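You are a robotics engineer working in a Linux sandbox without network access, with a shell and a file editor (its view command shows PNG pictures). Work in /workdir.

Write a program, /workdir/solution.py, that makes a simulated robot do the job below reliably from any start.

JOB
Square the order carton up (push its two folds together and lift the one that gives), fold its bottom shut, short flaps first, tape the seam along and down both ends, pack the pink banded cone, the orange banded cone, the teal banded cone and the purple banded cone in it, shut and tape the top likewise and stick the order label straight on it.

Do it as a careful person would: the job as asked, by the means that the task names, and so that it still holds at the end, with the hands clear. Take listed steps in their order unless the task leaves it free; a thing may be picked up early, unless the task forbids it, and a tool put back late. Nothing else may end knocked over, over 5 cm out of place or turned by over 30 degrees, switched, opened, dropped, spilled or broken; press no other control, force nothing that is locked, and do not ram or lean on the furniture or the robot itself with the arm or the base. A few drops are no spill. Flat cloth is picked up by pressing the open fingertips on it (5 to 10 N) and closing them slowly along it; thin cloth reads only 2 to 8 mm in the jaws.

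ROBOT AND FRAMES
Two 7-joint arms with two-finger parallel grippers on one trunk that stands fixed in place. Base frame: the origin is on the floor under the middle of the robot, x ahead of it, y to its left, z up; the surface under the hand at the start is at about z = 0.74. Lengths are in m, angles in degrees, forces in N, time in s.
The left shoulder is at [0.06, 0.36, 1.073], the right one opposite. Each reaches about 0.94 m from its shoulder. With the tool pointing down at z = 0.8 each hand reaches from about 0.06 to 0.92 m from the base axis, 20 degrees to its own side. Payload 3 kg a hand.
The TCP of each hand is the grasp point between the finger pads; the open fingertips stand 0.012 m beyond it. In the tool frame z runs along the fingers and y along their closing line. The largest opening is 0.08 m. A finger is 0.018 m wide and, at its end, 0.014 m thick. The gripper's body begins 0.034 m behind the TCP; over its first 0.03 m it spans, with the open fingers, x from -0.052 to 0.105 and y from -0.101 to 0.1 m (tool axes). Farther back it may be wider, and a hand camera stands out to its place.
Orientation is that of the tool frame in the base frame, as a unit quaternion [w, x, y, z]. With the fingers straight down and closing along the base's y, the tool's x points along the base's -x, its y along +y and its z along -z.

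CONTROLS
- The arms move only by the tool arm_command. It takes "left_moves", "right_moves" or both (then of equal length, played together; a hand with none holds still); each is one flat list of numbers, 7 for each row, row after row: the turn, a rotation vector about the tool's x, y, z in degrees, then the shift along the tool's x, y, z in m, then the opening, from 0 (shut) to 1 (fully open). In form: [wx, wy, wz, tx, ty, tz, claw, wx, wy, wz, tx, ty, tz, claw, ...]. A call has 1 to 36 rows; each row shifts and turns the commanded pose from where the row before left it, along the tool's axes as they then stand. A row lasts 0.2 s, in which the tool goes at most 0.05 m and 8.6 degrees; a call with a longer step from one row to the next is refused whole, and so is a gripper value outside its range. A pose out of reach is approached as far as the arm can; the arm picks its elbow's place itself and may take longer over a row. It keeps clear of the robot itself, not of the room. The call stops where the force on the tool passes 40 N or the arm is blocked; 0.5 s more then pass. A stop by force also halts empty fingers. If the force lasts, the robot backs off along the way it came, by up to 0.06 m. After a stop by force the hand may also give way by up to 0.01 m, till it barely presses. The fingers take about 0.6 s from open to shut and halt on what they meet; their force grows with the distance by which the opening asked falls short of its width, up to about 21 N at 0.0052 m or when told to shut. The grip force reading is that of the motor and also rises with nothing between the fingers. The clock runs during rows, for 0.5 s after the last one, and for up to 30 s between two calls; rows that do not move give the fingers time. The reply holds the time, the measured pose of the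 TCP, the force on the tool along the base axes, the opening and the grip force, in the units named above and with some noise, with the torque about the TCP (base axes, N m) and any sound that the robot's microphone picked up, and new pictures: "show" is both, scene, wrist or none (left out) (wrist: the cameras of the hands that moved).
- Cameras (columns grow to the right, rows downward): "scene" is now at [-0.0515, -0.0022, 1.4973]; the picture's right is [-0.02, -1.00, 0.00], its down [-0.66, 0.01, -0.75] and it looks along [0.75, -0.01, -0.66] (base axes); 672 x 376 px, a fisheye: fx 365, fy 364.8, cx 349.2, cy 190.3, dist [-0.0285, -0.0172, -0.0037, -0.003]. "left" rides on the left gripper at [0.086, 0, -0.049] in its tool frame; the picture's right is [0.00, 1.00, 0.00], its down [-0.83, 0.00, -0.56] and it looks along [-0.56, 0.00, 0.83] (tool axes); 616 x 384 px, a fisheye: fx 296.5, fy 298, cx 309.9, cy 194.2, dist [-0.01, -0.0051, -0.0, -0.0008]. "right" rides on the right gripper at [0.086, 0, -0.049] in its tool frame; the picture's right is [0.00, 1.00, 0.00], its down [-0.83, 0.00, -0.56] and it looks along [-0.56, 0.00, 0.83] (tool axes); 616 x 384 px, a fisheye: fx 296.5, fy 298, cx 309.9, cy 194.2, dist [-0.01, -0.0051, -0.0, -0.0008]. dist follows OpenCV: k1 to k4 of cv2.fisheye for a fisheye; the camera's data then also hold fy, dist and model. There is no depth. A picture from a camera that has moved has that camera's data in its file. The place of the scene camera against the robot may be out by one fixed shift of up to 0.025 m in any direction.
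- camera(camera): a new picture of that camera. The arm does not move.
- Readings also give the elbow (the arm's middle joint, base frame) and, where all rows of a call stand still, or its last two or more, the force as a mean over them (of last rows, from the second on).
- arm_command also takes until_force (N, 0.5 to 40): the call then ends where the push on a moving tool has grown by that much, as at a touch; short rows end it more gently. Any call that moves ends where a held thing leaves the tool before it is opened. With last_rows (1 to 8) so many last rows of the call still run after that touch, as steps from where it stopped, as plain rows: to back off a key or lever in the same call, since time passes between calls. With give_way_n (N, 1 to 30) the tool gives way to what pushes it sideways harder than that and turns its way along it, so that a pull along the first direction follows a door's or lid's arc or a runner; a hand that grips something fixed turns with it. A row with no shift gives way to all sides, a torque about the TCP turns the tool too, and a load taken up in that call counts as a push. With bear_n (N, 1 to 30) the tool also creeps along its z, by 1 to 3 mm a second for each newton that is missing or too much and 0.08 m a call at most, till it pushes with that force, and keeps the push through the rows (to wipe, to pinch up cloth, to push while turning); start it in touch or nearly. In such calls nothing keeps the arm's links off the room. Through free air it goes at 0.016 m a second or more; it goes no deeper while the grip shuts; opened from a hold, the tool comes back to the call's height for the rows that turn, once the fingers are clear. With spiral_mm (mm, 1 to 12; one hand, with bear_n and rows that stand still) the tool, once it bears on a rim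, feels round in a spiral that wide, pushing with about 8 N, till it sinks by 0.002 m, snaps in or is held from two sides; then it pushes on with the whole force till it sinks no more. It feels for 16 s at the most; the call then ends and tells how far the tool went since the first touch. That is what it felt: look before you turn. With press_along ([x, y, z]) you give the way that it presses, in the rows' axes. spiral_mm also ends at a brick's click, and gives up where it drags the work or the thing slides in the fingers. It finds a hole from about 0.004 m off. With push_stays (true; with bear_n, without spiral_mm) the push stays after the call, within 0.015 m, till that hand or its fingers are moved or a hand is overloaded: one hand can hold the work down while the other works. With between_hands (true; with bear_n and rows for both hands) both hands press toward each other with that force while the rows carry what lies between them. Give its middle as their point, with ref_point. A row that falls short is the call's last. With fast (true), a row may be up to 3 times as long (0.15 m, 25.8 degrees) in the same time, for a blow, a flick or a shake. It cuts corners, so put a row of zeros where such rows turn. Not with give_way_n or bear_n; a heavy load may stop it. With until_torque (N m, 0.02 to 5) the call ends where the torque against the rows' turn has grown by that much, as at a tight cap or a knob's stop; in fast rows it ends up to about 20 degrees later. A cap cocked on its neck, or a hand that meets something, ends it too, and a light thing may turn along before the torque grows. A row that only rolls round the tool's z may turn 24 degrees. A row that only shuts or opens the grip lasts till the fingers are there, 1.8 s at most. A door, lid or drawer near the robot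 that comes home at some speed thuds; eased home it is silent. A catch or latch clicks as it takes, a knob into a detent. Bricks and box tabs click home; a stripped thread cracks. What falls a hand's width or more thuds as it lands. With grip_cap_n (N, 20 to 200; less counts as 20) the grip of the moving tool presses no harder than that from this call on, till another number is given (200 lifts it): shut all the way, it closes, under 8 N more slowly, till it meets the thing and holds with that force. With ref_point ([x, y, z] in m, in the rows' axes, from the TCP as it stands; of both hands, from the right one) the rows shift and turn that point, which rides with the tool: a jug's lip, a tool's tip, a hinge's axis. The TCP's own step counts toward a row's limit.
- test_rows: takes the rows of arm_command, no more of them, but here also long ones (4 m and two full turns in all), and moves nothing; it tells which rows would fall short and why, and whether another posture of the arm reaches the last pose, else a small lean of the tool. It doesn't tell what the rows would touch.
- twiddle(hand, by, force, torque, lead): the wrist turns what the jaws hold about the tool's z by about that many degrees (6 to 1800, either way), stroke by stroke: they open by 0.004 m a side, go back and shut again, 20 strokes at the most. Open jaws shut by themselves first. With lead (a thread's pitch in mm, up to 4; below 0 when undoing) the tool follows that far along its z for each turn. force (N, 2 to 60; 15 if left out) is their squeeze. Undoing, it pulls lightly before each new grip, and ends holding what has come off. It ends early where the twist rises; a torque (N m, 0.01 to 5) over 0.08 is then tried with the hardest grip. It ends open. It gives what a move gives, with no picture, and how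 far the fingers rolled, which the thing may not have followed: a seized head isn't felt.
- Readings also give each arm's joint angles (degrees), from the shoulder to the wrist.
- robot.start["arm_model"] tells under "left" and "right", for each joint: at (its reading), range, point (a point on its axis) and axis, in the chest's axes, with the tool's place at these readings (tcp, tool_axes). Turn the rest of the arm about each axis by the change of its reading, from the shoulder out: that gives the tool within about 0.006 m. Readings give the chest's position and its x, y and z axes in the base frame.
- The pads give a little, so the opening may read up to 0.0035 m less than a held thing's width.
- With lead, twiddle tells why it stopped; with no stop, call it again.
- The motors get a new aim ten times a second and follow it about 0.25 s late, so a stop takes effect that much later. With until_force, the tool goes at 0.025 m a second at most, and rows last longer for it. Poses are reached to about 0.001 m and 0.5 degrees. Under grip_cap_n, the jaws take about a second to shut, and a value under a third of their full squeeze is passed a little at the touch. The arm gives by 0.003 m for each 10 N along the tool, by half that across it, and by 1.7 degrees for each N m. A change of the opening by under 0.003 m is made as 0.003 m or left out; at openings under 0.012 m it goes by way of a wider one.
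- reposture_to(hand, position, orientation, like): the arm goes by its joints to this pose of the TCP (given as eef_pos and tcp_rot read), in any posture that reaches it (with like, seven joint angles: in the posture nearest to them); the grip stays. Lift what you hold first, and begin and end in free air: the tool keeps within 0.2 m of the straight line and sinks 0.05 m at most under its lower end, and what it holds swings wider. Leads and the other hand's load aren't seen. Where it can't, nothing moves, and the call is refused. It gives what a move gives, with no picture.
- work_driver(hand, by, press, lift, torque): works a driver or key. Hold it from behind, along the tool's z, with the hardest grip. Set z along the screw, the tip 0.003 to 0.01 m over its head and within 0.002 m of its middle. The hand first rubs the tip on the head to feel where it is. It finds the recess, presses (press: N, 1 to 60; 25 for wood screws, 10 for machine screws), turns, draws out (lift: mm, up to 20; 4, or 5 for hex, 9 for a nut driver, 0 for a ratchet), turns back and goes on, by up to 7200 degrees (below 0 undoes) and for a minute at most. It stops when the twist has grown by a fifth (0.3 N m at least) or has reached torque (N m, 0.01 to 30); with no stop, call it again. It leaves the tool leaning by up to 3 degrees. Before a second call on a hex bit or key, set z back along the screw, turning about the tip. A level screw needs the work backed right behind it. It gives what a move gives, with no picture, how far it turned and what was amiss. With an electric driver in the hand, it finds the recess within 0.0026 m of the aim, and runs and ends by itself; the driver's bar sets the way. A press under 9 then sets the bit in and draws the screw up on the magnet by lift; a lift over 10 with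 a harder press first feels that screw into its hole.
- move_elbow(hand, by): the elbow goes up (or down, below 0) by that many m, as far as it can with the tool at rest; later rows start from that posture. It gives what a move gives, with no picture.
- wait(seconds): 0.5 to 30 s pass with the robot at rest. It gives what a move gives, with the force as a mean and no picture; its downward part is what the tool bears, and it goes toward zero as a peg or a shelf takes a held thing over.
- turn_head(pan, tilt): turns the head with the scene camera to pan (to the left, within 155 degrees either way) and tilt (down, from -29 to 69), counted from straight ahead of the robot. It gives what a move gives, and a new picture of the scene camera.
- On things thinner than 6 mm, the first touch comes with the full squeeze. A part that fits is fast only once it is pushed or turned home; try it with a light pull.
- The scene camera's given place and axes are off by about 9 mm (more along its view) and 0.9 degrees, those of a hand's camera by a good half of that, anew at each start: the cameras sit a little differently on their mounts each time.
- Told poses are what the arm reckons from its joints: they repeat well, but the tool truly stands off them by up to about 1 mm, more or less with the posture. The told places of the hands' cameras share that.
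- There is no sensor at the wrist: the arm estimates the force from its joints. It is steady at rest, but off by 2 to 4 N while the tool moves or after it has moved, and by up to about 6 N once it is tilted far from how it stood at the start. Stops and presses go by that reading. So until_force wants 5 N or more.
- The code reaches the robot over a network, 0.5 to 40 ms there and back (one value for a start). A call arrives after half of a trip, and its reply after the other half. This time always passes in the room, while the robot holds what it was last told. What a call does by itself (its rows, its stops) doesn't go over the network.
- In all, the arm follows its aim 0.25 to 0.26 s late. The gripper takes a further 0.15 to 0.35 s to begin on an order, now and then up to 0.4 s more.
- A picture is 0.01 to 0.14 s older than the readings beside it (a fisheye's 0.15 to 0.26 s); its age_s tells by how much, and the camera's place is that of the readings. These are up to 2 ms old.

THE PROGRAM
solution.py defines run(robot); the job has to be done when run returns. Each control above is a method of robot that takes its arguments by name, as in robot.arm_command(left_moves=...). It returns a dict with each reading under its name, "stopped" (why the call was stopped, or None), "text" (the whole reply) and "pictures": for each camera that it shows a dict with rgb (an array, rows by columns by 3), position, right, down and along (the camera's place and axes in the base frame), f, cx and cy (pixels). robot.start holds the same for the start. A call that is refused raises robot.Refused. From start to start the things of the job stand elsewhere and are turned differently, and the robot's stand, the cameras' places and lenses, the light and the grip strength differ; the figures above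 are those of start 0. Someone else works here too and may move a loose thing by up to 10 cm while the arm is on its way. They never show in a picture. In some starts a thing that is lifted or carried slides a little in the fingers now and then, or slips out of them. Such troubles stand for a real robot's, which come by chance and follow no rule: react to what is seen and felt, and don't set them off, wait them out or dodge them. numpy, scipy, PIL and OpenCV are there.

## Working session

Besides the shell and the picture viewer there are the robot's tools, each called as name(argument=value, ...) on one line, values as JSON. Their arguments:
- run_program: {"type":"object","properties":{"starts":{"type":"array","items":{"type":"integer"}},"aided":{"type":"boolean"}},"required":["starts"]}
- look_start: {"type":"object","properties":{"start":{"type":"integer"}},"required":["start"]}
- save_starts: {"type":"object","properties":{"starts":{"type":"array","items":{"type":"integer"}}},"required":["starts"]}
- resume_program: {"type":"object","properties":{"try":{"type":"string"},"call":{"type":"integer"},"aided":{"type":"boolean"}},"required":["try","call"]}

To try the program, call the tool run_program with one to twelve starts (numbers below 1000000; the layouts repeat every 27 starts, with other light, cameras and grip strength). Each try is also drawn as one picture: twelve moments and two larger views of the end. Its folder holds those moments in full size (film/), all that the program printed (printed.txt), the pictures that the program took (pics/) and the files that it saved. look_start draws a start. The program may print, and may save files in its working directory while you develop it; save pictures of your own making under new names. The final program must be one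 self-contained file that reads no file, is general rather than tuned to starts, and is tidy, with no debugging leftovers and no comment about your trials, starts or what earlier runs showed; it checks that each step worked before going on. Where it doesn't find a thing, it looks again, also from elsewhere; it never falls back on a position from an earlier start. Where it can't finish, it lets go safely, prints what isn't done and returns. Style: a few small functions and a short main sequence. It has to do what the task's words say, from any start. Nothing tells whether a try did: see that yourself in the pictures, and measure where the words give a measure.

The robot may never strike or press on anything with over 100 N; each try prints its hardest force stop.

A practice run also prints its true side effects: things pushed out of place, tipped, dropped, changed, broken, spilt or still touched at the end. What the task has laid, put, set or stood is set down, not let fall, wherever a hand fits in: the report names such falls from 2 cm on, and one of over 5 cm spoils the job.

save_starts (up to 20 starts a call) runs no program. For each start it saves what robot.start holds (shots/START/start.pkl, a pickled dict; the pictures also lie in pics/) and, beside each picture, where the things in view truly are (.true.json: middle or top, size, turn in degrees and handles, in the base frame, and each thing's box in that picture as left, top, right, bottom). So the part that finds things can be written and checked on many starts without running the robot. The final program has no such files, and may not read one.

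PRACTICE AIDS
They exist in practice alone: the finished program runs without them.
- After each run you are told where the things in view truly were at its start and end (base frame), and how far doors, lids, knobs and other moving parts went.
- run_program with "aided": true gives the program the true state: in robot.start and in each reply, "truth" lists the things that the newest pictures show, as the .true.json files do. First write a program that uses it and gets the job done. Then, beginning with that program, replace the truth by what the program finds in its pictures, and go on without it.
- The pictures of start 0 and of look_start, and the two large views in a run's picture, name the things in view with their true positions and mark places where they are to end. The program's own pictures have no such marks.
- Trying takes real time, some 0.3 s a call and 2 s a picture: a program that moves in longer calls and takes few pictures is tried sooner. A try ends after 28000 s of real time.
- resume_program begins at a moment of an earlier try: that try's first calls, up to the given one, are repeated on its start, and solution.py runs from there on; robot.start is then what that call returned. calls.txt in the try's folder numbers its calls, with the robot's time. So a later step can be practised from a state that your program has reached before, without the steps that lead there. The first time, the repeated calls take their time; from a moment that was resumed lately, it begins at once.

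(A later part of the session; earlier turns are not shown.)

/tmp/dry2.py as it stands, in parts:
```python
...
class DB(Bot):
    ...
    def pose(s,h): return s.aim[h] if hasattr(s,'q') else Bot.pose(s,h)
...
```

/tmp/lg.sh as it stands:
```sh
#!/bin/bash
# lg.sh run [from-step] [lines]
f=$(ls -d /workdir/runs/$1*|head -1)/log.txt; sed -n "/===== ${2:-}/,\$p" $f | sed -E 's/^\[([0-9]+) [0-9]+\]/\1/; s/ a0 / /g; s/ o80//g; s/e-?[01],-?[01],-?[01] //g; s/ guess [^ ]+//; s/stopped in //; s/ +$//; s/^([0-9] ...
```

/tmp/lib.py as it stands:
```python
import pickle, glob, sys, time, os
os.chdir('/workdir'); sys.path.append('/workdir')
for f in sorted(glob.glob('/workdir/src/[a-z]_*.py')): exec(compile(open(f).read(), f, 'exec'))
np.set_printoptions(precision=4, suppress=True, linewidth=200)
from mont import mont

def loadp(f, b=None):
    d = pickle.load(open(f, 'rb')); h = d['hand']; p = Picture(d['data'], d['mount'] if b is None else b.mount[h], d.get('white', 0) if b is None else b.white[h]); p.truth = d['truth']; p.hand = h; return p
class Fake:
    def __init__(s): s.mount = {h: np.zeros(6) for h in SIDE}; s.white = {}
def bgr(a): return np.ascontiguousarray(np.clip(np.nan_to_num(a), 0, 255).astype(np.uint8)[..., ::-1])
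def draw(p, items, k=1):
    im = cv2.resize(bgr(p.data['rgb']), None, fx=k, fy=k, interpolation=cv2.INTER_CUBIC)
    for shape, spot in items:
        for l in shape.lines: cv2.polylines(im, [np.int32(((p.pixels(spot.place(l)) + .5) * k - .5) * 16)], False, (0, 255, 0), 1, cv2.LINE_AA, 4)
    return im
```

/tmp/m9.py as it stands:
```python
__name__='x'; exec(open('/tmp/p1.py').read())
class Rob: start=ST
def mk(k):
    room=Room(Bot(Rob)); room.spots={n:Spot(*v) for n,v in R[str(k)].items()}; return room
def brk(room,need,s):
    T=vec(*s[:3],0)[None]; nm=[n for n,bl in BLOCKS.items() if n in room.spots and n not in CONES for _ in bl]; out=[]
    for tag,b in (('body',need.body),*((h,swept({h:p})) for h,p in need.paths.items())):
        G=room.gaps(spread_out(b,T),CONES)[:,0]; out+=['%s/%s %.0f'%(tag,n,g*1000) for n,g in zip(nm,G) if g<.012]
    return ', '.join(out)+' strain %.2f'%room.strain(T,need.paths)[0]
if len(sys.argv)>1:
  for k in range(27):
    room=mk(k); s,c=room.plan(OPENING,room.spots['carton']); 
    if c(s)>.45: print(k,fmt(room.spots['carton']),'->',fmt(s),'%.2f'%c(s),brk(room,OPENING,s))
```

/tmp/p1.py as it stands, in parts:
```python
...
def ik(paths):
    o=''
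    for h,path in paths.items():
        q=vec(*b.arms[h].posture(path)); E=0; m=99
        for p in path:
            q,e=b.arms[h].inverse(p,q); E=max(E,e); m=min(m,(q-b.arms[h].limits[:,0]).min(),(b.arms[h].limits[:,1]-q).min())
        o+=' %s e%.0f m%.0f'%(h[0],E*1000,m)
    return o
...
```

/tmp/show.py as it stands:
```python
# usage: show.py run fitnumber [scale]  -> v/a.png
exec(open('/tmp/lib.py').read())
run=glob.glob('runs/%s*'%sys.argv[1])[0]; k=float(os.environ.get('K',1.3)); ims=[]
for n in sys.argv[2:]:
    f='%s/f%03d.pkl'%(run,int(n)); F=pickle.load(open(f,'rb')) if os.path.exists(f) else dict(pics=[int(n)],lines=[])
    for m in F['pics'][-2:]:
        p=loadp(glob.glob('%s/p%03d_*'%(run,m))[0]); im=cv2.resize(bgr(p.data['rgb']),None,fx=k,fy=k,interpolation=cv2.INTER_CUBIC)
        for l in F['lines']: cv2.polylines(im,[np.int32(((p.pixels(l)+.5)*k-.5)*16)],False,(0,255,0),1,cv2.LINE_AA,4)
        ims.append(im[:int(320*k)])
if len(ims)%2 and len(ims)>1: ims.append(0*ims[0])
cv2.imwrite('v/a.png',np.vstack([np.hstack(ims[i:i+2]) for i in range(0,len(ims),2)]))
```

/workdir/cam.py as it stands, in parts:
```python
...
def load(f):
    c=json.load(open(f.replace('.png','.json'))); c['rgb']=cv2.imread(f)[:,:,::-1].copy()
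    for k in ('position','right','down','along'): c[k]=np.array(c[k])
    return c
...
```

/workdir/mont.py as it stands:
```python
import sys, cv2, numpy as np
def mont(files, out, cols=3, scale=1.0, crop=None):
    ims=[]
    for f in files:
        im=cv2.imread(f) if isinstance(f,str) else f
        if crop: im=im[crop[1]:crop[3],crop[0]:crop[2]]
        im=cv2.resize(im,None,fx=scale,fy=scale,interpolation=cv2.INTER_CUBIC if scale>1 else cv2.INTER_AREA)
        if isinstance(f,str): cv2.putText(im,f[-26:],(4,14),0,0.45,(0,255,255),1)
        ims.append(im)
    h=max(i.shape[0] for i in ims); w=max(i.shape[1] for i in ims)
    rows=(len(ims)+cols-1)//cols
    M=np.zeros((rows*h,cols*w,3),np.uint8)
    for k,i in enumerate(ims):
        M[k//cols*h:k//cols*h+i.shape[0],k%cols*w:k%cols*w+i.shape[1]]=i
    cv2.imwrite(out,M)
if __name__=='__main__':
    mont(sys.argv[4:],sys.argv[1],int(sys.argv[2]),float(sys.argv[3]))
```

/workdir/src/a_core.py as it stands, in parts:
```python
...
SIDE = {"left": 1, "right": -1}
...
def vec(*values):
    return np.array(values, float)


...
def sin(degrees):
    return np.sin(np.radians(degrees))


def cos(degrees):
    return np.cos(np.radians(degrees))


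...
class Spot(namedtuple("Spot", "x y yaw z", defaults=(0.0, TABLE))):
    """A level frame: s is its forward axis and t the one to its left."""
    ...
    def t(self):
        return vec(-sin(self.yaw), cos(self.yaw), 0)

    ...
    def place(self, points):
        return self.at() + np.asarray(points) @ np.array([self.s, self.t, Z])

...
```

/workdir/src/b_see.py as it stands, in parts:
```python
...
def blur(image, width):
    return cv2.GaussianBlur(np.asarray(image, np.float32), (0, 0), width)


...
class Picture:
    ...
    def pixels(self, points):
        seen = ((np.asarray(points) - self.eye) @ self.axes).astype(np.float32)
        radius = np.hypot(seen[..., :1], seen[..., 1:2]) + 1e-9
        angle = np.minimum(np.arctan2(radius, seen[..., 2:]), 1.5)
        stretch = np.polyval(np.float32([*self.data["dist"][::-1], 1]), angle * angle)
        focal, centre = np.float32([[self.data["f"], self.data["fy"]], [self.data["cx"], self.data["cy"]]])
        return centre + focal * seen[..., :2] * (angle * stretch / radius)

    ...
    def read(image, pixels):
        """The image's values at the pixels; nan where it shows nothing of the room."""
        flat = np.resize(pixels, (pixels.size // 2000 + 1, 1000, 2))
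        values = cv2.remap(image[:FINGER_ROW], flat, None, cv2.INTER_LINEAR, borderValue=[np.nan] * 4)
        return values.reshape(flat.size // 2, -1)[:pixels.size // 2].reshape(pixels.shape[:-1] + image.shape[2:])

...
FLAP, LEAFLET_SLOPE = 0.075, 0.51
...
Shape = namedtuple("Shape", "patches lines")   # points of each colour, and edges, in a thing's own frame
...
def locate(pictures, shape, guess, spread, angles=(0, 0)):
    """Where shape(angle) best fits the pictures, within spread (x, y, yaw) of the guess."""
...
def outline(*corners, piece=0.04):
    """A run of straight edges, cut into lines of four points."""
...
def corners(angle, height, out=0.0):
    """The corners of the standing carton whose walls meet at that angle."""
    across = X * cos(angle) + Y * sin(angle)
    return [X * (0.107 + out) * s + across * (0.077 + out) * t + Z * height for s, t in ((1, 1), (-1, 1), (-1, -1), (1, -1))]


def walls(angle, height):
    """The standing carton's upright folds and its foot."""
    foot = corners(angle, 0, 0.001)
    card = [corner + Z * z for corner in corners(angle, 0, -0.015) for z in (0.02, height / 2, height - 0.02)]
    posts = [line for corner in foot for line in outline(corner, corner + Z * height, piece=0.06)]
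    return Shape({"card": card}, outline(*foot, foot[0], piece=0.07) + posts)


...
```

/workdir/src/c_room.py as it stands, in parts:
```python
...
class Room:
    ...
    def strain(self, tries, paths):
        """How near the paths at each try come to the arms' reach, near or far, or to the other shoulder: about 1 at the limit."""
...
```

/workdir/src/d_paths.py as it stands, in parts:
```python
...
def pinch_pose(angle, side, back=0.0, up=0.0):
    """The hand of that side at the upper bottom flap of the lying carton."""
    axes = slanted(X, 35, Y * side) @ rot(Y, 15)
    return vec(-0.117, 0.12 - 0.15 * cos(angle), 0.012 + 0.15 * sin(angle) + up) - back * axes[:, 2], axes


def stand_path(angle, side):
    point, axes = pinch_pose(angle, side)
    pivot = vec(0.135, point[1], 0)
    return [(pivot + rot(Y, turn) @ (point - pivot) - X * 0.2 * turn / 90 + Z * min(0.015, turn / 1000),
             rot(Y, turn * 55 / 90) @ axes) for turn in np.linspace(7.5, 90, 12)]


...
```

```bash
cd /workdir; ls -d runs/08*; for s in 118 126 131; do echo "--- $s"; /tmp/lg.sh 082_start$s stand 40 | cut -c1-190; done
```

```text
runs/080_start119
runs/081_start119
runs/082_start115
runs/082_start118
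runs/082_start119
runs/082_start120
runs/082_start126
runs/082_start131
--- 118
===== stand after call 124
  plan stand_up 415,-98,0.5 cost 1.63 here 220.31
  plan stand_up 486,61,-16.3 cost 0.47 here 6.29
  SHORT swing_up/fly right  row 10 (row 10: the arm is stretched; short by 0.022 m and 0.0 degrees)
  SHORT swing_up/fly right  row 1 (row 1: the arm is stretched; short by 0.02 m and 0.0 degrees)
128 swing_up/fly | r 400,222,954 e5,-17,11 F-1,-1,0 o48 !q69,74,12,24,-51,124,30
128 swing_up/fly | r 400,222,954 e5,-17,11 F-1,-1,0 o48 !q69,74,12,24,-51,124,30
  SHORT stand_up/swing_up right  row 1 (row 1: the arm is stretched; short by 0.02 m and 0.0 degrees)
130 stand_up/swing_up | r 412,202,825 F-3,-1,2 o48
130 stand_up/swing_up | r 412,202,825 F-3,-1,2 o48
131 stand_up/swing_up | r 412,202,825 F-2,-1,2 o0
  SHORT stand_up/swing_up right  row 2 (row 2: the arm is stretched; short by 0.003 m and 0.0 degrees)
  SHORT stand_up/swing_up right  row 2 (row 2: the arm is stretched; short by 0.037 m and 0.0 degrees)
133 stand_up/swing_up | r 399,223,872 e4,-16,-70 F-3,0,1 o48 !q70,79,6,26,-44,118,34
133 stand_up/swing_up | r 399,223,872 e4,-16,-70 F-3,0,1 o48 !q70,79,6,26,-44,118,34
  SHORT fly/clear right  row 4 (row 4: the arm is stretched; short by 0.022 m and 0.0 degrees)
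  fit stand_up/look [17, 18] card 502,122,-50.1 a15 c1.00 s0.65 true 464,169,40.1 bw=165 lw=15 rw=15
AGAIN the opened carton could not be stood up
  swing right [-76. -95.  57. 108.  45.  96. -50.] got [-61. -73.  74. 111.  14.  80. -27.]
  SHORT swing_up/fly right  row 10 (row 10: the arm is stretched; short by 0.019 m and 0.0 degrees)
  SHORT swing_up/fly right  row 1 (row 1: the arm is stretched; short by 0.018 m and 0.0 degrees)
146 swing_up/fly | r 395,219,918 e3,-15,10 F-2,-2,0 o48 !q-96,-86,109,22,24,121,20
146 swing_up/fly | r 395,219,918 e3,-15,10 F-2,-2,0 o48 !q-96,-86,109,22,24,121,20
  SHORT stand_up/swing_up right  row 1 (row 1: the arm is stretched; short by 0.017 m and 0.0 degrees)
148 stand_up/swing_up | r 407,199,800 e0,3,9 F-1,0,2 o48 STOP row 3 (right hand): the force on the tool changed by as muc
148 stand_up/swing_up | r 407,199,800 e0,3,9 F-1,0,2 o48 STOP row 3 (right hand): the force on the tool changed by as muc
  SHORT stand_up/swing_up right  row 2 (row 2: the arm is stretched; short by 0.009 m and 0.0 degrees)
  SHORT stand_up/swing_up right  row 2 (row 2: the arm is stretched; short by 0.038 m and 0.0 degrees)
150 stand_up/swing_up | r 398,214,837 e6,-21,-72 F-3,0,1 o48 !q-96,-90,119,25,19,115,25
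150 stand_up/swing_up | r 398,214,837 e6,-21,-72 F-3,0,1 o48 !q-96,-90,119,25,19,115,25
  SHORT fly/clear right  row 5 (row 5: the arm is stretched; short by 0.022 m and 0.0 degrees)
  fit stand_up/look [19, 20] card 505,119,-52.0 a10 c1.00 s0.62 true 487,143,38.5 bw=172
AGAIN the opened carton could not be stood up
  swing right [-78. -95.  56. 107.  45.  98. -49.] got [-59. -63.  77. 110.   5.  81. -19.]
  SHORT swing_up/fly right  row 10 (row 10: the arm is stretched; short by 0.029 m and 0.0 degrees)
  SHORT swing_up/fly right  row 1 (row 1: the arm is stretched; short by 0.028 m and 0.0 degrees)
163 swing_up/fly | r 402,212,912 e5,-22,17 F-1,0,2 o48 !q-93,-84,115,30,19,118,20
163 swing_up/fly | r 402,212,912 e5,-22,17 F-1,0,2 o48 !q-93,-84,115,30,19,118,20
  SHORT stand_up/swing_up right  row 1 (row 1: the arm is stretched; short by 0.027 m and 0.0 degrees)
165 stand_up/swing_up | r 409,199,800 e-2,4,22 F-1,-1,3 o48 !q-92,-91,116,36,23,108,24 STOP row 3 (right hand): the force on the tool changed by as muc
--- 126
===== stand after call 172
  plan stand_up 425,-83,6.8 cost 0.47 here 146.25
  plan stand_up 498,98,-17.9 cost 0.44 here 3.18
  SHORT swing_up/fly right  row 10 (row 10: the arm is stretched; short by 0.031 m and 0.0 degrees)
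  SHORT swing_up/fly right  row 1 (row 1: the arm is stretched; short by 0.029 m and 0.0 degrees)
176 swing_up/fly | r 396,236,958 e6,-24,16 F3,-5,4 o48 !q70,73,14,25,-56,122,27
176 swing_up/fly | r 396,236,958 e6,-24,16 F3,-5,4 o48 !q70,73,14,25,-56,122,27
  SHORT stand_up/swing_up right  row 1 (row 1: the arm is stretched; short by 0.029 m and 0.0 degrees)
178 stand_up/swing_up | r 410,224,824 F2,-3,7 o48
178 stand_up/swing_up | r 410,224,824 F2,-3,7 o48
179 stand_up/swing_up | r 410,224,824 F1,-4,4 o0
  SHORT stand_up/swing_up right  row 2 (row 2: the arm is stretched; short by 0.018 m and 0.0 degrees)
  SHORT stand_up/swing_up right  row 1 (row 1: the arm is stretched; short by 0.011 m and 0.0 degrees)
181 stand_up/swing_up | r 401,233,856 e11,-27,-85 F2,-2,3 o48 !q71,81,6,25,-46,115,32
181 stand_up/swing_up | r 401,233,856 e11,-27,-85 F2,-2,3 o48 !q71,81,6,25,-46,115,32
  SHORT fly/clear right  row 5 (row 5: the arm is stretched; short by 0.019 m and 0.0 degrees)
  fit stand_up/look [29, 30] card 505,151,-45.7 a15 c1.00 s0.62 true 464,195,44.2 bw=166 lw=14 rw=14
AGAIN the opened carton could not be stood up
  SHORT swing_up/fly right  row 11 (row 11: the arm is stretched; short by 0.031 m and 0.0 degrees)
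  SHORT swing_up/fly right  row 1 (row 1: the arm is stretched; short by 0.031 m and 0.0 degrees)
194 swing_up/fly | r 394,231,927 e6,-24,18 F3,-3,5 o48 !q69,76,16,24,-56,122,30
194 swing_up/fly | r 394,231,927 e6,-24,18 F3,-3,5 o48 !q69,76,16,24,-56,122,30
  SHORT stand_up/swing_up right  row 1 (row 1: the arm is stretched; short by 0.029 m and 0.0 degrees)
196 stand_up/swing_up | r 405,217,800 e0,0,9 a1 F3,-3,6 o48 STOP row 4 (right hand): the force on the tool changed by as muc
196 stand_up/swing_up | r 405,217,800 e0,0,9 a1 F3,-3,6 o48 STOP row 4 (right hand): the force on the tool changed by as muc
  SHORT stand_up/swing_up right  row 2 (row 2: the arm is stretched; short by 0.026 m and 0.0 degrees)
  SHORT stand_up/swing_up right  row 1 (row 1: the arm is stretched; short by 0.02 m and 0.0 degrees)
198 stand_up/swing_up | r 400,220,810 e12,-35,-99 F3,-3,4 o48 !q70,84,7,25,-46,114,35
198 stand_up/swing_up | r 400,220,810 e12,-35,-99 F3,-3,4 o48 !q70,84,7,25,-46,114,35
  SHORT fly/clear right  row 7 (row 7: the arm is stretched; short by 0.031 m and 0.0 degrees)
  fit stand_up/look [31, 32] card 508,152,-47.2 a10 c1.00 s0.59 true 487,173,43.0 bw=172
AGAIN the opened carton could not be stood up
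  SHORT swing_up/fly right  row 11 (row 11: the arm is stretched; short by 0.043 m and 0.0 degrees)
  SHORT swing_up/fly right  row 1 (row 1: the arm is stretched; short by 0.042 m and 0.0 degrees)
211 swing_up/fly | r 400,225,921 e9,-32,26 F2,-2,4 o48 !q69,75,12,26,-51,122,31
211 swing_up/fly | r 400,225,921 e9,-32,26 F2,-2,4 o48 !q69,75,12,26,-51,122,31
  SHORT stand_up/swing_up right  row 1 (row 1: the arm is stretched; short by 0.041 m and 0.0 degrees)
  SHORT stand_up/swing_up right  row 3 (row 3: the arm is stretched; short by 0.024 m and 0.0 degrees)
213 stand_up/swing_up | r 404,220,838 e-4,1,60 F3,-3,4 o48 !q76,81,-16,28,-24,112,31
213 stand_up/swing_up | r 404,220,838 e-4,1,60 F3,-3,4 o48 !q76,81,-16,28,-24,112,31
--- 131
===== stand after call 123
  plan stand_up 427,-59,10.0 cost 0.47 here 278.60
  plan stand_up 502,24,-16.3 cost 0.30 here 4.88
127 stand_up/swing_up | r 428,184,824 F1,4,-1 o48
128 stand_up/swing_up | r 428,184,824 a1 F2,3,0 o4
  SHORT stand_up/swing_up right  row 9 (row 9: the arm would meet the other arm; short by 0.004 m and 1.0 degrees)
  SHORT stand_up/swing_up right  row 1 (row 1: the arm would meet the other arm; short by 0.023 m and 6.0 degrees)
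130 stand_up/swing_up | r 460,152,1003 e-62,66,-4 a24 F0,3,0 o3 !q44,37,20,76,-28,92,26
130 stand_up/swing_up | r 460,152,1003 e-62,66,-4 a24 F0,3,0 o3 !q44,37,20,76,-28,92,26
  SHORT stand_up/swing_up right  row 1 (row 1: the arm would meet the other arm; short by 0.018 m and 5.0 degrees)
  SHORT stand_up/swing_up right  row 1 (row 1: the arm would meet the other arm; short by 0.018 m and 4.0 degrees)
132 stand_up/swing_up | r 460,151,1003 e-59,153,-14 a40 F0,4,0 o3 !q44,37,20,76,-28,92,26
132 stand_up/swing_up | r 460,151,1003 e-59,153,-14 a40 F0,4,0 o3 !q44,37,20,76,-28,92,26
  SHORT stand_up/swing_up right  row 1 (row 1: the arm would meet the other arm; short by 0.027 m and 7.0 degrees)
  SHORT stand_up/swing_up right  row 1 (row 1: the arm would meet the other arm; short by 0.027 m and 7.0 degrees)
134 stand_up/swing_up | r 460,151,1003 e-59,153,13 a40 F0,4,0 o3 !q44,37,20,76,-28,92,26
134 stand_up/swing_up | r 460,151,1003 e-59,153,13 a40 F0,4,0 o3 !q44,37,20,76,-28,92,26
135 stand_up/swing_up | r 460,152,1003 F0,3,0 o40
  SHORT stand_up/swing_up right  row 1 (row 1: the arm would meet the other arm; short by 0.029 m and 0.0 degrees)
  SHORT stand_up/swing_up right  row 1 (row 1: the arm would meet the other arm; short by 0.029 m and 0.0 degrees)
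137 stand_up/swing_up | r 460,152,1004 e0,0,-59 F0,3,-1 o40 !q44,37,20,76,-28,93,26
137 stand_up/swing_up | r 460,152,1004 e0,0,-59 F0,3,-1 o40 !q44,37,20,76,-28,93,26
===== square after call 137
  SHORT fly/clear right  row 1 (row 1: the arm would meet the other arm; short by 0.042 m and 0.0 degrees)
  SHORT fly/clear right  row 1 (row 1: the arm would meet the other arm; short by 0.042 m and 0.0 degrees)
139 fly/clear | l 500,270,1180 F-1,-2,2 | r 460,152,1004 e-40,422,-176 F0,3,-1 o40 !q44,37,20,76,-28,93,26
139 fly/clear | l 500,270,1180 F-1,-2,2 | r 460,152,1004 e-40,422,-176 F0,3,-1 o40 !q44,37,20,76,-28,93,26
  fit square_up/look [17, 18] card 385,-49,102.1 a88 c0.89 s0.27 true 440,39,98.6 bw=171
  fit square_up/look [17, 18, 19, 20] card 429,109,102.1 a84 c0.76 s0.26 true 440,39,98.6 bw=171
  fit square_up/look [17, 18, 19, 20, 21, 22] card 390,-46,86.2 a99 c0.83 s0.23 true 384,31,98.6 bbf=-3 bw=171 lw=9 rw=9
Traceback (most recent call last):
  File "solution.py", line 1569, in dev_run
    try: fn(room)
         ~~^^^^^^
  File "solution.py", line 1100, in square_up
    spot, angle = room.look("carton", tube_shape(INVERTED), (20, 120))[:2]
                  ~~~~~~~~~^^^^^^^^^^^^^^^^^^^^^^^^^^^^^^^^^^^^^^^^^^^
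  File "solution.py", line 671, in look
    raise Failed("the " + name + " is not to be seen as it should be")
<run_path>.Failed: the carton is not to be seen as it should be
```

```bash
cd /workdir; cat > /tmp/fa.py <<'E'
exec(open('/tmp/lib.py').read())
C=[]
for f in sorted(glob.glob('runs/0[5-9]*/f[0-9]*.pkl')):
    F=pickle.load(open(f,'rb'))
    if F.get('shape',('',))[0]!='flaps_shape': continue
    d=os.path.dirname(f); ps=[glob.glob('%s/p%03d_*'%(d,n)) for n in F['pics']]
    if not all(ps): continue
    T={}
    for p in ps: T.update(pickle.load(open(p[0],'rb'))['truth'])
    top,out=F['shape'][1]['top'],F['shape'][1]['out']
    A={''.join(x[0] for x in n[13:].split()):t['now'] for n,t in T.items() if 'now' in t and 'flap' in n}
    keys=[k+('b' if top>.15 else 't')+'f' for k in ('lr' if out[0] else 'fb')]
    tr=[A[k] for k in keys if k in A]
    if tr: C.append((f,[p[0] for p in ps],F,top,out,tr,A))
pickle.dump(C,open('/tmp/fa.pkl','wb')); print(len(C))
for f,ps,F,top,out,tr,A in C:
    if abs(F['fit'][1]-np.mean(tr))>7: print(f[5:],top,out,'%.0f'%F['fit'][1],np.round(tr),len(ps))
import collections
print(collections.Counter((top,int(out[0]),int(round(np.mean(tr)/20)*20)) for f,ps,F,top,out,tr,A in C))
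E
python3 /tmp/fa.py; du -sh runs; df -h /workdir | tail -1
```

```text
143
055_start0/f040.pkl 0.123 [0. 1. 0.] 86 [-49. -49.] 2
057_start0/f051.pkl 0.123 [0. 1. 0.] 80 [90. 90.] 1
071_start102/f044.pkl 0.197 [0. 1. 0.] 71 [90. 90.] 2
071_start102/f045.pkl 0.197 [0. 1. 0.] 72 [90. 90.] 1
071_start102/f052.pkl 0.197 [0. 1. 0.] 71 [90. 90.] 2
071_start102/f053.pkl 0.197 [0. 1. 0.] 72 [90. 90.] 1
071_start102/f062.pkl 0.123 [0. 1. 0.] 86 [0. 0.] 2
074_start101/f048.pkl 0.123 [0. 1. 0.] 84 [1. 0.] 2
074_start104/f052.pkl 0.197 [0. 1. 0.] -24 [90. 90.] 2
074_start104/f054.pkl 0.197 [1. 0. 0.] -3 [91. 90.] 2
074_start104/f056.pkl 0.197 [1. 0. 0.] -2 [91. 90.] 2
074_start104/f058.pkl 0.197 [1. 0. 0.] -2 [91. 90.] 2
074_start104/f060.pkl 0.197 [1. 0. 0.] -4 [91. 91.] 2
074_start105/f048.pkl 0.123 [0. 1. 0.] 82 [1. 0.] 2
076_start130/f057.pkl 0.123 [0. 1. 0.] 85 [1. 0.] 2
082_start120/f041.pkl 0.197 [1. 0. 0.] 4 [90. 91.] 2
082_start120/f043.pkl 0.197 [1. 0. 0.] 6 [106. 106.] 2
082_start120/f045.pkl 0.197 [1. 0. 0.] 6 [110. 110.] 2
Counter({(0.197, 0, 0): 27, (0.197, 1, 100): 22, (0.123, 0, -40): 18, (0.197, 0, 100): 15, (0.123, 0, 0): 13, (0.123, 1, 80): 10, (0.123, 1, -20): 9, (0.123, 0, 100): 9, (0.197, 1, 0): 9, (0.197, 0, 60): 6, (0.197, 1, 80): 5})
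2.1G	runs
/dev/vda        252G  3.7G   78G   5% /
```

```bash
cd /workdir; cat > /tmp/fb.py <<'E'
exec(open('/tmp/lib.py').read())
C=pickle.load(open('/tmp/fa.pkl','rb'))
def mkshape(top,out,var):
    def shape(angle):
        (card, lines), rim = walls(90, top), corners(90, top + 0.001, 0.001)
        lines = lines + outline(*rim, rim[0], piece=0.07)
        for way in (out, -out):
            hinge = way * [0.107, 0.077, 0] + Z * (top - 0.004 * abs(way[0]))
            along, flap = np.cross(Z, way) * [0.104, 0.073, 0], FLAP * (Z * cos(angle) - way * sin(angle))
            if var==0: lines = lines + outline(hinge + along, hinge + along + flap, hinge - along + flap, hinge - along)
            if var==1: lines = lines + outline(hinge + along + flap, hinge - along + flap,piece=.025)
            if var==2: lines = lines + outline(hinge + along + flap, hinge - along + flap,piece=.025)+outline(hinge+along,hinge+along+flap,piece=.08)+outline(hinge-along,hinge-along+flap,piece=.08)
        return Shape(card, lines)
    return shape
var=int(sys.argv[1]); E=[]
for f,ps,F,top,out,tr,A in C:
    if abs(F['fit'][1]-np.mean(tr))<7 and hash(f[5:8]+'x') and int(f[-7:-4])%3: continue
    P=[loadp(p) for p in ps]; r=locate(P,mkshape(top,out,var),Spot(*F['guess']),F['spread'],F['angles']); e=r.angle-np.mean(tr); E.append(e)
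    if abs(e)>4: print(var,f[5:],top,out[0],'%.0f (%.0f)'%(r.angle,F['fit'][1]),np.round(tr),len(ps),'s%.2f'%r.sharpness,np.round((vec(*r.spot[:2])-F['fit'][0][:2])*1000))
print(len(E),np.median(np.abs(E)))
E
(python3 /tmp/fb.py 1 > /tmp/o1.txt &  python3 /tmp/fb.py 2 > /tmp/o2.txt; wait); cat /tmp/o1.txt /tmp/o2.txt
```

```text
1 058_start0/f051.pkl 0.123 0.0 86 (85) [90. 90.] 1 s0.49 [-0. -0.]
1 071_start102/f044.pkl 0.197 0.0 -27 (71) [90. 90.] 2 s0.39 [-0.  0.]
1 071_start102/f045.pkl 0.197 0.0 -27 (72) [90. 90.] 1 s0.42 [-1.  0.]
1 071_start102/f052.pkl 0.197 0.0 -25 (71) [90. 90.] 2 s0.39 [0. 2.]
1 071_start102/f053.pkl 0.197 0.0 -27 (72) [90. 90.] 1 s0.42 [-0.  0.]
1 071_start102/f062.pkl 0.123 0.0 86 (86) [0. 0.] 2 s0.47 [-0.  0.]
1 074_start101/f048.pkl 0.123 0.0 84 (84) [1. 0.] 2 s0.45 [6. 0.]
1 074_start104/f052.pkl 0.197 0.0 -25 (-24) [90. 90.] 2 s0.42 [-3. -0.]
1 074_start104/f054.pkl 0.197 1.0 -3 (-3) [91. 90.] 2 s0.40 [ 1. -0.]
1 074_start104/f056.pkl 0.197 1.0 -2 (-2) [91. 90.] 2 s0.39 [-0. -1.]
1 074_start104/f058.pkl 0.197 1.0 -2 (-2) [91. 90.] 2 s0.40 [ 0. -0.]
1 074_start104/f060.pkl 0.197 1.0 -3 (-4) [91. 91.] 2 s0.40 [-0. -0.]
1 074_start105/f048.pkl 0.123 0.0 83 (82) [1. 0.] 2 s0.46 [2. 0.]
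1 076_start130/f057.pkl 0.123 0.0 84 (85) [1. 0.] 2 s0.44 [-3.  1.]
1 082_start120/f043.pkl 0.197 1.0 96 (6) [106. 106.] 2 s0.40 [-1.  4.]
1 082_start120/f045.pkl 0.197 1.0 101 (6) [110. 110.] 2 s0.41 [-0.  0.]
51 1.287508604181454
2 058_start0/f051.pkl 0.123 0.0 86 (85) [90. 90.] 1 s0.49 [-0. -0.]
2 071_start102/f044.pkl 0.197 0.0 -25 (71) [90. 90.] 2 s0.38 [1. 2.]
2 071_start102/f045.pkl 0.197 0.0 -27 (72) [90. 90.] 1 s0.40 [-1.  0.]
2 071_start102/f052.pkl 0.197 0.0 -25 (71) [90. 90.] 2 s0.38 [0. 2.]
2 071_start102/f053.pkl 0.197 0.0 72 (72) [90. 90.] 1 s0.40 [-0. -0.]
2 071_start102/f062.pkl 0.123 0.0 86 (86) [0. 0.] 2 s0.47 [-0.  0.]
2 074_start101/f048.pkl 0.123 0.0 84 (84) [1. 0.] 2 s0.43 [6. 0.]
2 074_start104/f052.pkl 0.197 0.0 -24 (-24) [90. 90.] 2 s0.41 [-3.  0.]
2 074_start104/f054.pkl 0.197 1.0 -3 (-3) [91. 90.] 2 s0.40 [ 1. -0.]
2 074_start104/f056.pkl 0.197 1.0 -2 (-2) [91. 90.] 2 s0.39 [-0. -1.]
2 074_start104/f058.pkl 0.197 1.0 -3 (-2) [91. 90.] 2 s0.40 [ 2. -0.]
2 074_start104/f060.pkl 0.197 1.0 -3 (-4) [91. 91.] 2 s0.40 [-1. -0.]
2 076_start130/f057.pkl 0.123 0.0 84 (85) [1. 0.] 2 s0.44 [-2.  1.]
2 082_start120/f043.pkl 0.197 1.0 98 (6) [106. 106.] 2 s0.39 [-1.  4.]
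2 082_start120/f045.pkl 0.197 1.0 102 (6) [110. 110.] 2 s0.39 [0. 1.]
51 1.43858276696632
```

```bash
cd /workdir; K=1 python3 /tmp/show.py 074_start101 48; cp v/a.png v/a1.png; K=1 python3 /tmp/show.py 074_start104 52; python3 -c "
import cv2,numpy as np
cv2.imwrite('v/a.png',np.vstack([cv2.imread('v/a1.png'),cv2.imread('v/a.png')]))"; grep -E "fit" runs/074_start104/log.txt | tail -12 | cut -c1-200
```

```text
  fit bring/look [35, 36] card 470,12,30.6 a1 c0.92 s0.35 guess 468,12,29.5 true 470,10,30.7 bbf=-7 bw=93 lbf=103 lw=87 rbf=104 rw=87
  fit bring/look [37, 38] card 429,-63,9.0 a-2 c0.91 s0.37 guess 429,-58,10.9 true 428,-62,11.0 bbf=-6 bw=93 ftf=2 lbf=89 lw=87 rbf=89 rw=87
  fit flap_angle/look [39, 40] card 427,-61,6.6 a-0 c0.97 s0.36 guess 429,-63,9.0 true 428,-62,11.0 bbf=-6 bw=93 ftf=2 lbf=89 lw=87 rbf=89 rw=87
  fit flap_angle/look [41, 42] card 428,-61,8.7 a93 c0.90 s0.40 guess 427,-61,6.6 true 428,-62,11.0 bbf=-6 bw=93 ftf=2 lbf=89 lw=87 rbf=89 rw=87
  fit flap_angle/look [43] card 433,-59,8.6 a90 c1.00 s0.41 guess 428,-61,8.7 true 436,-58,8.6 bbf=90 bw=88 fbf=90 lbf=91 lw=92 rbf=91 rw=92
  fit take_gun/approach [44] red 718,385,0.6 a0 c1.00 s0.69 guess 717,383,0.1
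  fit seal/look [47, 48] card 435,-57,9.3 a90 c0.97 s0.45 guess 433,-59,8.6 true 437,-58,8.6 bbf=90 btf=2 bw=88 fbf=90 ftf=2 lbf=91 lw=92 rbf=90 rw=92
  fit flap_angle/look [51, 52] card 439,-56,8.9 a-24 c0.97 s0.41 guess 435,-57,9.3 true 437,-58,8.6 bbf=90 btf=2 bw=88 fbf=90 ftf=2 lbf=91 lw=92 rbf=90 rw=92
  fit flap_angle/look [53, 54] card 436,-57,9.3 a-3 c0.98 s0.39 guess 439,-56,8.9 true 437,-58,8.6 bbf=90 btf=2 bw=88 fbf=90 ftf=2 lbf=91 lw=92 rbf=90 rw=92
  fit flap_angle/look [55, 56] card 436,-57,8.8 a-2 c0.92 s0.39 guess 436,-57,9.3 true 437,-60,8.6 bbf=90 btf=2 bw=88 fbf=90 lbf=91 lw=92 rbf=90 rw=92
  fit flap_angle/look [57, 58] card 437,-57,9.0 a-2 c0.95 s0.39 guess 436,-57,8.8 true 437,-60,8.6 bbf=90 btf=2 bw=88 fbf=90 lbf=91 lw=92 rbf=90 rw=92
  fit flap_angle/look [59, 60] card 439,-58,8.0 a-4 c0.94 s0.39 guess 437,-57,9.0 true 438,-61,8.6 bbf=90 btf=2 bw=88 fbf=90 lbf=91 lw=92 rbf=91 rw=92
```

View /workdir/v/a.png

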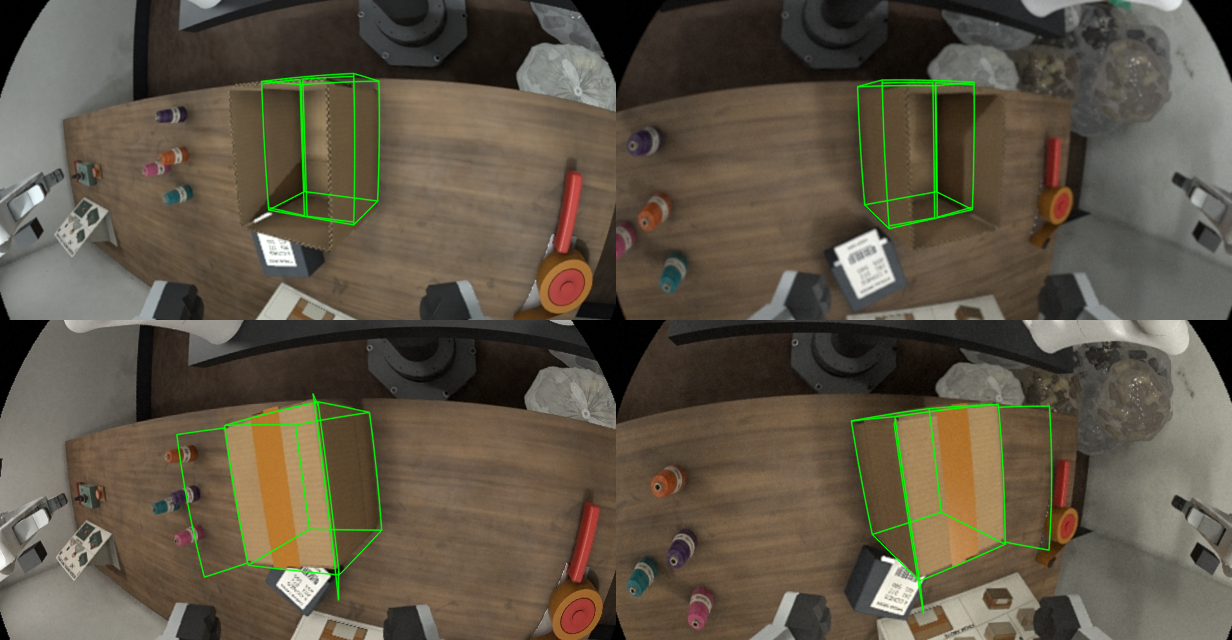

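```bash
cd /workdir; cat > /tmp/tl.py <<'E'
exec(open('/tmp/lib.py').read())
for f in sorted(glob.glob('runs/0[7-9]*/tape*.pkl')):
    k,spot,pts=pickle.load(open(f,'rb')); pts=np.array(pts)
    if len(pts)!=6: continue
    d=os.path.dirname(f); S=Spot(*spot); p=loadp(glob.glob('%s/p%03d_*'%(d,k))[0])
    def hd(P):
        c=p.read(blur(p.colour,.8),p.pixels(S.place(P))); return np.degrees(np.arctan2(c[:,2]-c[:,1],c[:,0]-c[:,1])),np.hypot(c[:,2]-c[:,1],c[:,0]-c[:,1]),c
    h,dp,c=hd(pts); side=pts*[1,0,1]+np.outer(np.sign(pts[:,1]),Y*.045); h2,d2,c2=hd(side)
    ch=lambda c:c-c.mean(1,keepdims=True)
    print(f[5:-4].replace('_start','_').replace('/tape',' '),'far ' if pts[0,0]>0 else 'near',' '.join('%.0f/%.2f'%x for x in zip(h[:3],dp[:3])),'| bare',' '.join('%.0f/%.2f'%x for x in zip(h2[[0,2,5]],d2[[0,2,5]])),'| d',np.round(np.linalg.norm(ch(c)-ch(c2),axis=1),2),np.round((c-c2)[:3,0],2))
E
python3 /tmp/tl.py | tail -60
```

```text
074_101 043 near -63/0.98 -63/0.96 -63/0.92 | bare -55/0.40 -56/0.40 -56/0.41 | d [0.56 0.54 0.5  0.54 0.53 0.53] [0.03 0.02 0.02]
074_101 044 far  -61/0.86 -60/0.89 -61/0.92 | bare -57/0.44 -58/0.47 -60/0.51 | d [0.41 0.41 0.44 0.38 0.4  0.46] [-0.05 -0.01  0.02]
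074_101 067 near -66/1.09 -65/1.09 -61/0.79 | bare -55/0.40 -56/0.40 -57/0.40 | d [0.66 0.66 0.38 0.64 0.62 0.36] [0.04 0.06 0.07]
074_101 068 far  -61/0.84 -64/1.04 -64/1.04 | bare -59/0.45 -58/0.47 -56/0.42 | d [0.38 0.54 0.54 0.52 0.6  0.6 ] [0.43 0.17 0.27]
074_104 049 near -64/1.00 -64/1.02 -64/1.01 | bare -56/0.39 -57/0.40 -57/0.41 | d [0.58 0.6  0.58 0.6  0.59 0.56] [-0.09 -0.02  0.01]
074_104 050 far  -46/0.40 -46/0.40 -46/0.39 | bare -59/0.46 -59/0.47 -58/0.46 | d [0.07 0.09 0.09 0.05 0.08 0.05] [0.22 0.25 0.25]
074_105 043 near -64/1.02 -64/1.06 -62/0.73 | bare -60/0.41 -52/0.40 -57/0.39 | d [0.59 0.61 0.32 0.53 0.69 0.33] [ 0.02  0.   -0.05]
074_105 044 far  -58/0.74 -59/0.80 -60/0.85 | bare -58/0.40 -58/0.44 -62/0.51 | d [0.34 0.36 0.39 0.33 0.37 0.4 ] [-0.19 -0.17 -0.15]
074_105 067 near -66/1.15 -66/1.13 -60/0.77 | bare -57/0.41 -55/0.40 -59/0.41 | d [0.71 0.67 0.35 0.68 0.69 0.32] [0.03 0.03 0.07]
074_105 068 far  -62/0.95 -60/0.90 -63/0.96 | bare -59/0.45 -56/0.44 -57/0.47 | d [0.49 0.43 0.5  0.53 0.48 0.54] [-0.17 -0.11 -0.1 ]
076_123 041 near -65/1.12 -66/1.16 -65/1.10 | bare nan/nan -55/0.44 -55/0.43 | d [ nan 0.69 0.63 0.62 0.63 0.64] [  nan -0.32 -0.31]
076_123 042 far  -63/1.04 -61/1.01 -61/0.99 | bare nan/nan -58/0.51 -57/0.46 | d [ nan 0.47 0.46 0.55 0.58 0.6 ] [ nan 0.12 0.13]
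076_123 065 near -66/1.15 -65/1.22 -66/1.18 | bare nan/nan -54/0.45 -56/0.43 | d [ nan 0.73 0.7  0.66 0.71 0.66] [  nan -0.24 -0.21]
076_123 066 far  -66/1.19 -66/1.19 -65/1.18 | bare nan/nan -57/0.49 -55/0.47 | d [ nan 0.65 0.65 0.64 0.76 0.68] [ nan 0.04 0.02]
076_130 052 near -66/1.10 -64/1.01 -65/1.08 | bare nan/nan -58/0.40 -58/0.38 | d [ nan 0.59 0.64 0.65 0.66 0.62] [  nan -0.22 -0.21]
076_130 053 far  -58/0.78 -62/0.90 -66/0.98 | bare nan/nan -60/0.47 -59/0.43 | d [ nan 0.38 0.49 0.46 0.52 0.58] [ nan 0.13 0.12]
076_130 076 near -67/1.14 -66/1.08 -67/1.16 | bare nan/nan -56/0.38 -60/0.40 | d [ nan 0.65 0.73 0.7  0.69 0.66] [  nan -0.07 -0.09]
076_130 077 far  -65/1.16 -66/1.15 -66/1.08 | bare nan/nan -61/0.48 -59/0.45 | d [ nan 0.62 0.56 0.69 0.72 0.67] [ nan 0.05 0.09]
082_115 040 near -64/1.00 -64/1.03 -65/1.02 | bare -56/0.38 -58/0.39 -57/0.38 | d [0.59 0.61 0.6  0.62 0.62 0.58] [-0.09 -0.04 -0.03]
082_115 041 far  -57/0.80 -60/0.91 -61/0.98 | bare -57/0.44 -58/0.48 -57/0.49 | d [0.35 0.44 0.49 0.38 0.45 0.49] [-0.1  -0.05  0.03]
082_119 040 near -64/1.06 -65/1.06 -64/1.03 | bare nan/nan -54/0.40 -56/0.40 | d [ nan 0.64 0.6  0.64 0.63 0.62] [  nan -0.09 -0.08]
082_119 041 far  -55/0.73 -59/0.85 -61/0.96 | bare nan/nan -58/0.51 -56/0.46 | d [ nan 0.35 0.43 0.35 0.44 0.48] [ nan 0.09 0.11]
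082_119 071 near -64/1.03 -65/1.07 -64/1.03 | bare nan/nan -55/0.40 -55/0.39 | d [ nan 0.64 0.6  0.62 0.63 0.61] [  nan -0.03 -0.02]
082_119 072 far  -62/1.01 -64/1.08 -64/1.08 | bare nan/nan -58/0.51 -57/0.44 | d [ nan 0.54 0.54 0.6  0.59 0.69] [ nan 0.06 0.05]
082_120 055 near -64/0.91 -67/1.05 -68/1.10 | bare nan/nan -58/0.36 -60/0.36 | d [ nan 0.64 0.7  0.58 0.69 0.67] [  nan -0.21 -0.2 ]
082_120 056 far  -62/0.84 -55/0.59 -54/0.53 | bare nan/nan -62/0.44 -60/0.39 | d [ nan 0.17 0.1  0.31 0.18 0.16] [ nan 0.22 0.27]
082_120 064 near -65/0.94 -67/1.06 -68/1.08 | bare nan/nan -58/0.36 -60/0.37 | d [ nan 0.66 0.67 0.58 0.69 0.72] [  nan -0.21 -0.19]
082_120 065 far  -62/0.84 -56/0.59 -54/0.52 | bare nan/nan -63/0.44 -61/0.40 | d [ nan 0.16 0.1  0.32 0.16 0.14] [ nan 0.24 0.27]
082_120 073 near -65/0.95 -67/1.08 -68/1.12 | bare nan/nan -59/0.36 -58/0.36 | d [ nan 0.68 0.71 0.59 0.67 0.74] [  nan -0.23 -0.2 ]
082_120 074 far  -62/0.84 -56/0.61 -53/0.54 | bare nan/nan -60/0.42 -62/0.40 | d [ nan 0.19 0.13 0.33 0.2  0.15] [ nan 0.22 0.27]
082_120 082 near -64/0.93 -67/1.06 -67/1.09 | bare nan/nan -57/0.36 -61/0.35 | d [ nan 0.66 0.68 0.61 0.68 0.71] [  nan -0.23 -0.21]
082_120 083 far  -63/0.88 -57/0.63 -55/0.54 | bare nan/nan -61/0.43 -60/0.40 | d [ nan 0.2  0.12 0.32 0.19 0.15] [ nan 0.22 0.24]
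```

```bash
cd /workdir; cat > /tmp/m10.py <<'E'
exec(open('/tmp/m9.py').read().split('if len(sys.argv)')[0])
room=mk(0)
for x in (.45,.52,.6):
  print('x',x)
  for yaw in (-50,-35,-20,-5,10,28):
    o=''
    for y in (-.1,0,.1,.15,.2,.25):
        s=Spot(x,y,yaw); o+=' |'
        for h in SIDE:
            path=[pinch_pose(29,SIDE[h],.05,.09),pinch_pose(29,SIDE[h],.05)]+stand_path(29,SIDE[h])[::4]
            st=room.strain(vec(*s[:3],0)[None],{h:path})[0]; r=ik({h:[s.pose(p) for p in path]}).split()
            o+=' %s%5.1f %3s %3s'%(h[0],min(st,99),r[1],r[2])
    print('%3d'%yaw,o)
E
python3 /tmp/m10.py
```

```text
x 0.45
-50  | l  0.4  e1 m14 r  0.0  e2 m41 | l 28.0  e6  m0 r  0.2  e1 m49 | l 99.0 e151  m0 r  0.4  e0 m24 | l 99.0 e163  m0 r 10.1 e40 m17 | l 99.0 e128  m0 r 99.0 e91  m0 | l 99.0 e90  m0 r 99.0 e138 m13
-35  | l  6.0  e0 m17 r  0.0  e0 m33 | l 11.7  e0  m2 r  1.8  e0 m51 | l 99.0 e133  m0 r 33.8  e0 m45 | l 99.0 e185  m0 r 38.2  e0 m33 | l 99.0 e265  m0 r 15.9 e41 m20 | l 99.0 e249  m0 r 54.5 e66 m21
-20  | l 23.9  e1 m27 r  1.2  e0 m23 | l 23.9  e0 m10 r  1.2  e0 m40 | l 99.0 e84  m0 r 99.0  e1 m57 | l 99.0 e234  m0 r 99.0  e0 m50 | l 99.0 e242  m0 r 99.0  e0 m41 | l 99.0 e255  m0 r 99.0  e0 m26
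 -5  | l 21.3  e0 m41 r  9.8  e0 m11 | l 21.3  e0 m23 r  9.8  e0 m28 | l 21.3  e0  m6 r  9.8  e0 m47 | l 21.3 e33  m0 r 88.4  e0 m57 | l 99.0 e185  m0 r 99.0  e0 m54 | l 99.0 e211  m0 r 99.0  e0 m47
 10  | l 54.0  e1 m56 r 20.2 e25  m0 | l  4.3  e0 m37 r 20.2  e0 m14 | l  4.3  e0 m20 r 20.2  e0 m32 | l  4.3  e0 m11 r 20.2  e0 m41 | l  4.3  e0  m3 r 20.2  e0 m51 | l 30.8 e64  m0 r 99.0  e0 m58
 28  | l 80.0  e0 m47 r 99.0 e167  m0 | l  2.5  e0 m51 r  6.8  e0  m3 | l  0.1  e0 m33 r  6.8  e0 m18 | l  0.1  e0 m25 r  6.8  e0 m26 | l  0.1  e0 m18 r  6.8  e0 m35 | l  0.1  e0 m11 r  6.8  e0 m44
x 0.52
-50  | l  0.0  e0  m4 r  0.0  e0 m52 | l  0.9 e56  m0 r  0.0  e1 m45 | l 21.7 e88  m0 r  1.5 e41  m1 | l 78.9 e85  m0 r 35.9 e63 m23 | l 99.0 e148  m0 r 99.0 e106 m17 | l 99.0 e199  m0 r 99.0 e160 m21
-35  | l  0.1  e1 m24 r  0.0  e0 m41 | l  0.7  e1 m11 r  0.0  e1 m57 | l 34.1  e0  m2 r  0.3  e0 m41 | l 99.0 e185  m0 r  0.4  e0 m28 | l 99.0 e110  m0 r  5.2 e212  m0 | l 99.0 e80  m0 r 99.0 e82  m0
-20  | l  0.2  e1 m31 r  0.0  e0 m30 | l  0.2  e0 m15 r  0.0  e0 m46 | l  9.8  e1  m2 r  2.2  e0 m55 | l 90.8 e36  m0 r  7.8  e0 m47 | l 99.0 e81  m0 r 11.9  e0 m38 | l 99.0 e168  m0 r  7.3  e0 m20
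 -5  | l  0.2  e0 m44 r  0.1  e0 m16 | l  0.2  e1 m26 r  0.1  e0 m32 | l  0.2  e0 m11 r  0.4  e0 m50 | l  2.6  e0  m4 r  4.3  e0 m59 | l 36.9 e32  m0 r 28.6  e0 m52 | l 99.0 e118  m0 r 86.7  e0 m45
 10  | l  2.2  e0 m59 r  2.2  e0  m5 | l  0.0  e0 m41 r  0.2  e0 m19 | l  0.0  e0 m24 r  0.2  e0 m35 | l  0.0  e0 m16 r  0.2  e0 m44 | l  0.2  e0  m9 r  1.4  e0 m54 | l  3.7  e0  m2 r 14.7  e0 m56
 28  | l  0.9  e0 m44 r 33.7  e1  m1 | l  0.1  e1 m58 r  0.5  e0 m11 | l  0.0  e0 m40 r  0.1  e1 m24 | l  0.0  e0 m33 r  0.1  e0 m32 | l  0.0  e0 m26 r  0.1  e0 m40 | l  0.0  e0 m18 r  0.1  e0 m48
x 0.6
-50  | l  0.0 e186  m0 r  0.0  e1 m53 | l  0.0 e298  m0 r  0.0  e0 m37 | l  0.2 e58  m0 r 11.3 e50 m19 | l  0.7 e51  m0 r 99.0 e87  m0 | l  1.1 e128  m0 r 99.0 e126 m24 | l  1.0 e89  m0 r 99.0 e173 m24
-35  | l  0.0  e0 m28 r  0.0  e1 m51 | l  0.0  e0 m12 r  0.0  e0 m52 | l  0.4 e31  m0 r  0.0  e0 m34 | l  1.2 e52  m0 r  1.1 e10 m16 | l  2.8 e71  m0 r 24.3 e56  m0 | l  5.2 e92  m0 r 99.0 e101 m23
-20  | l  0.0  e0 m38 r  0.0  e0 m37 | l  0.0  e1 m24 r  0.0  e0 m54 | l  0.2  e0 m14 r  0.0  e0 m51 | l  1.2  e1 m10 r  0.1  e0 m43 | l  4.0  e1  m7 r  0.7  e0 m17 | l  7.9 e22  m0 r  9.9 e46 m16
 -5  | l  0.0  e0 m50 r  0.0  e1 m24 | l  0.0  e1 m33 r  0.0  e0 m38 | l  0.0  e0 m20 r  0.0  e0 m56 | l  0.1  e0 m14 r  0.1  e0 m55 | l  0.7  e0  m9 r  0.2  e0 m47 | l  4.0  e1  m6 r  1.8 e15  m0
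 10  | l  0.0  e0 m55 r  0.1  e0 m15 | l  0.0  e0 m47 r  0.0  e0 m27 | l  0.0  e0 m31 r  0.0  e0 m42 | l  0.0  e1 m24 r  0.0  e0 m50 | l  0.0  e0 m18 r  0.0  e0 m56 | l  0.1  e0 m12 r  0.3  e0 m36
 28  | l  0.0  e0 m38 r  0.4  e0  m5 | l  0.0  e0 m54 r  0.0  e0 m22 | l  0.0  e0 m49 r  0.0  e0 m33 | l  0.0  e0 m42 r  0.0  e0 m40 | l  0.0  e0 m34 r  0.0  e0 m47 | l  0.0  e0 m27 r  0.1  e0 m51
```

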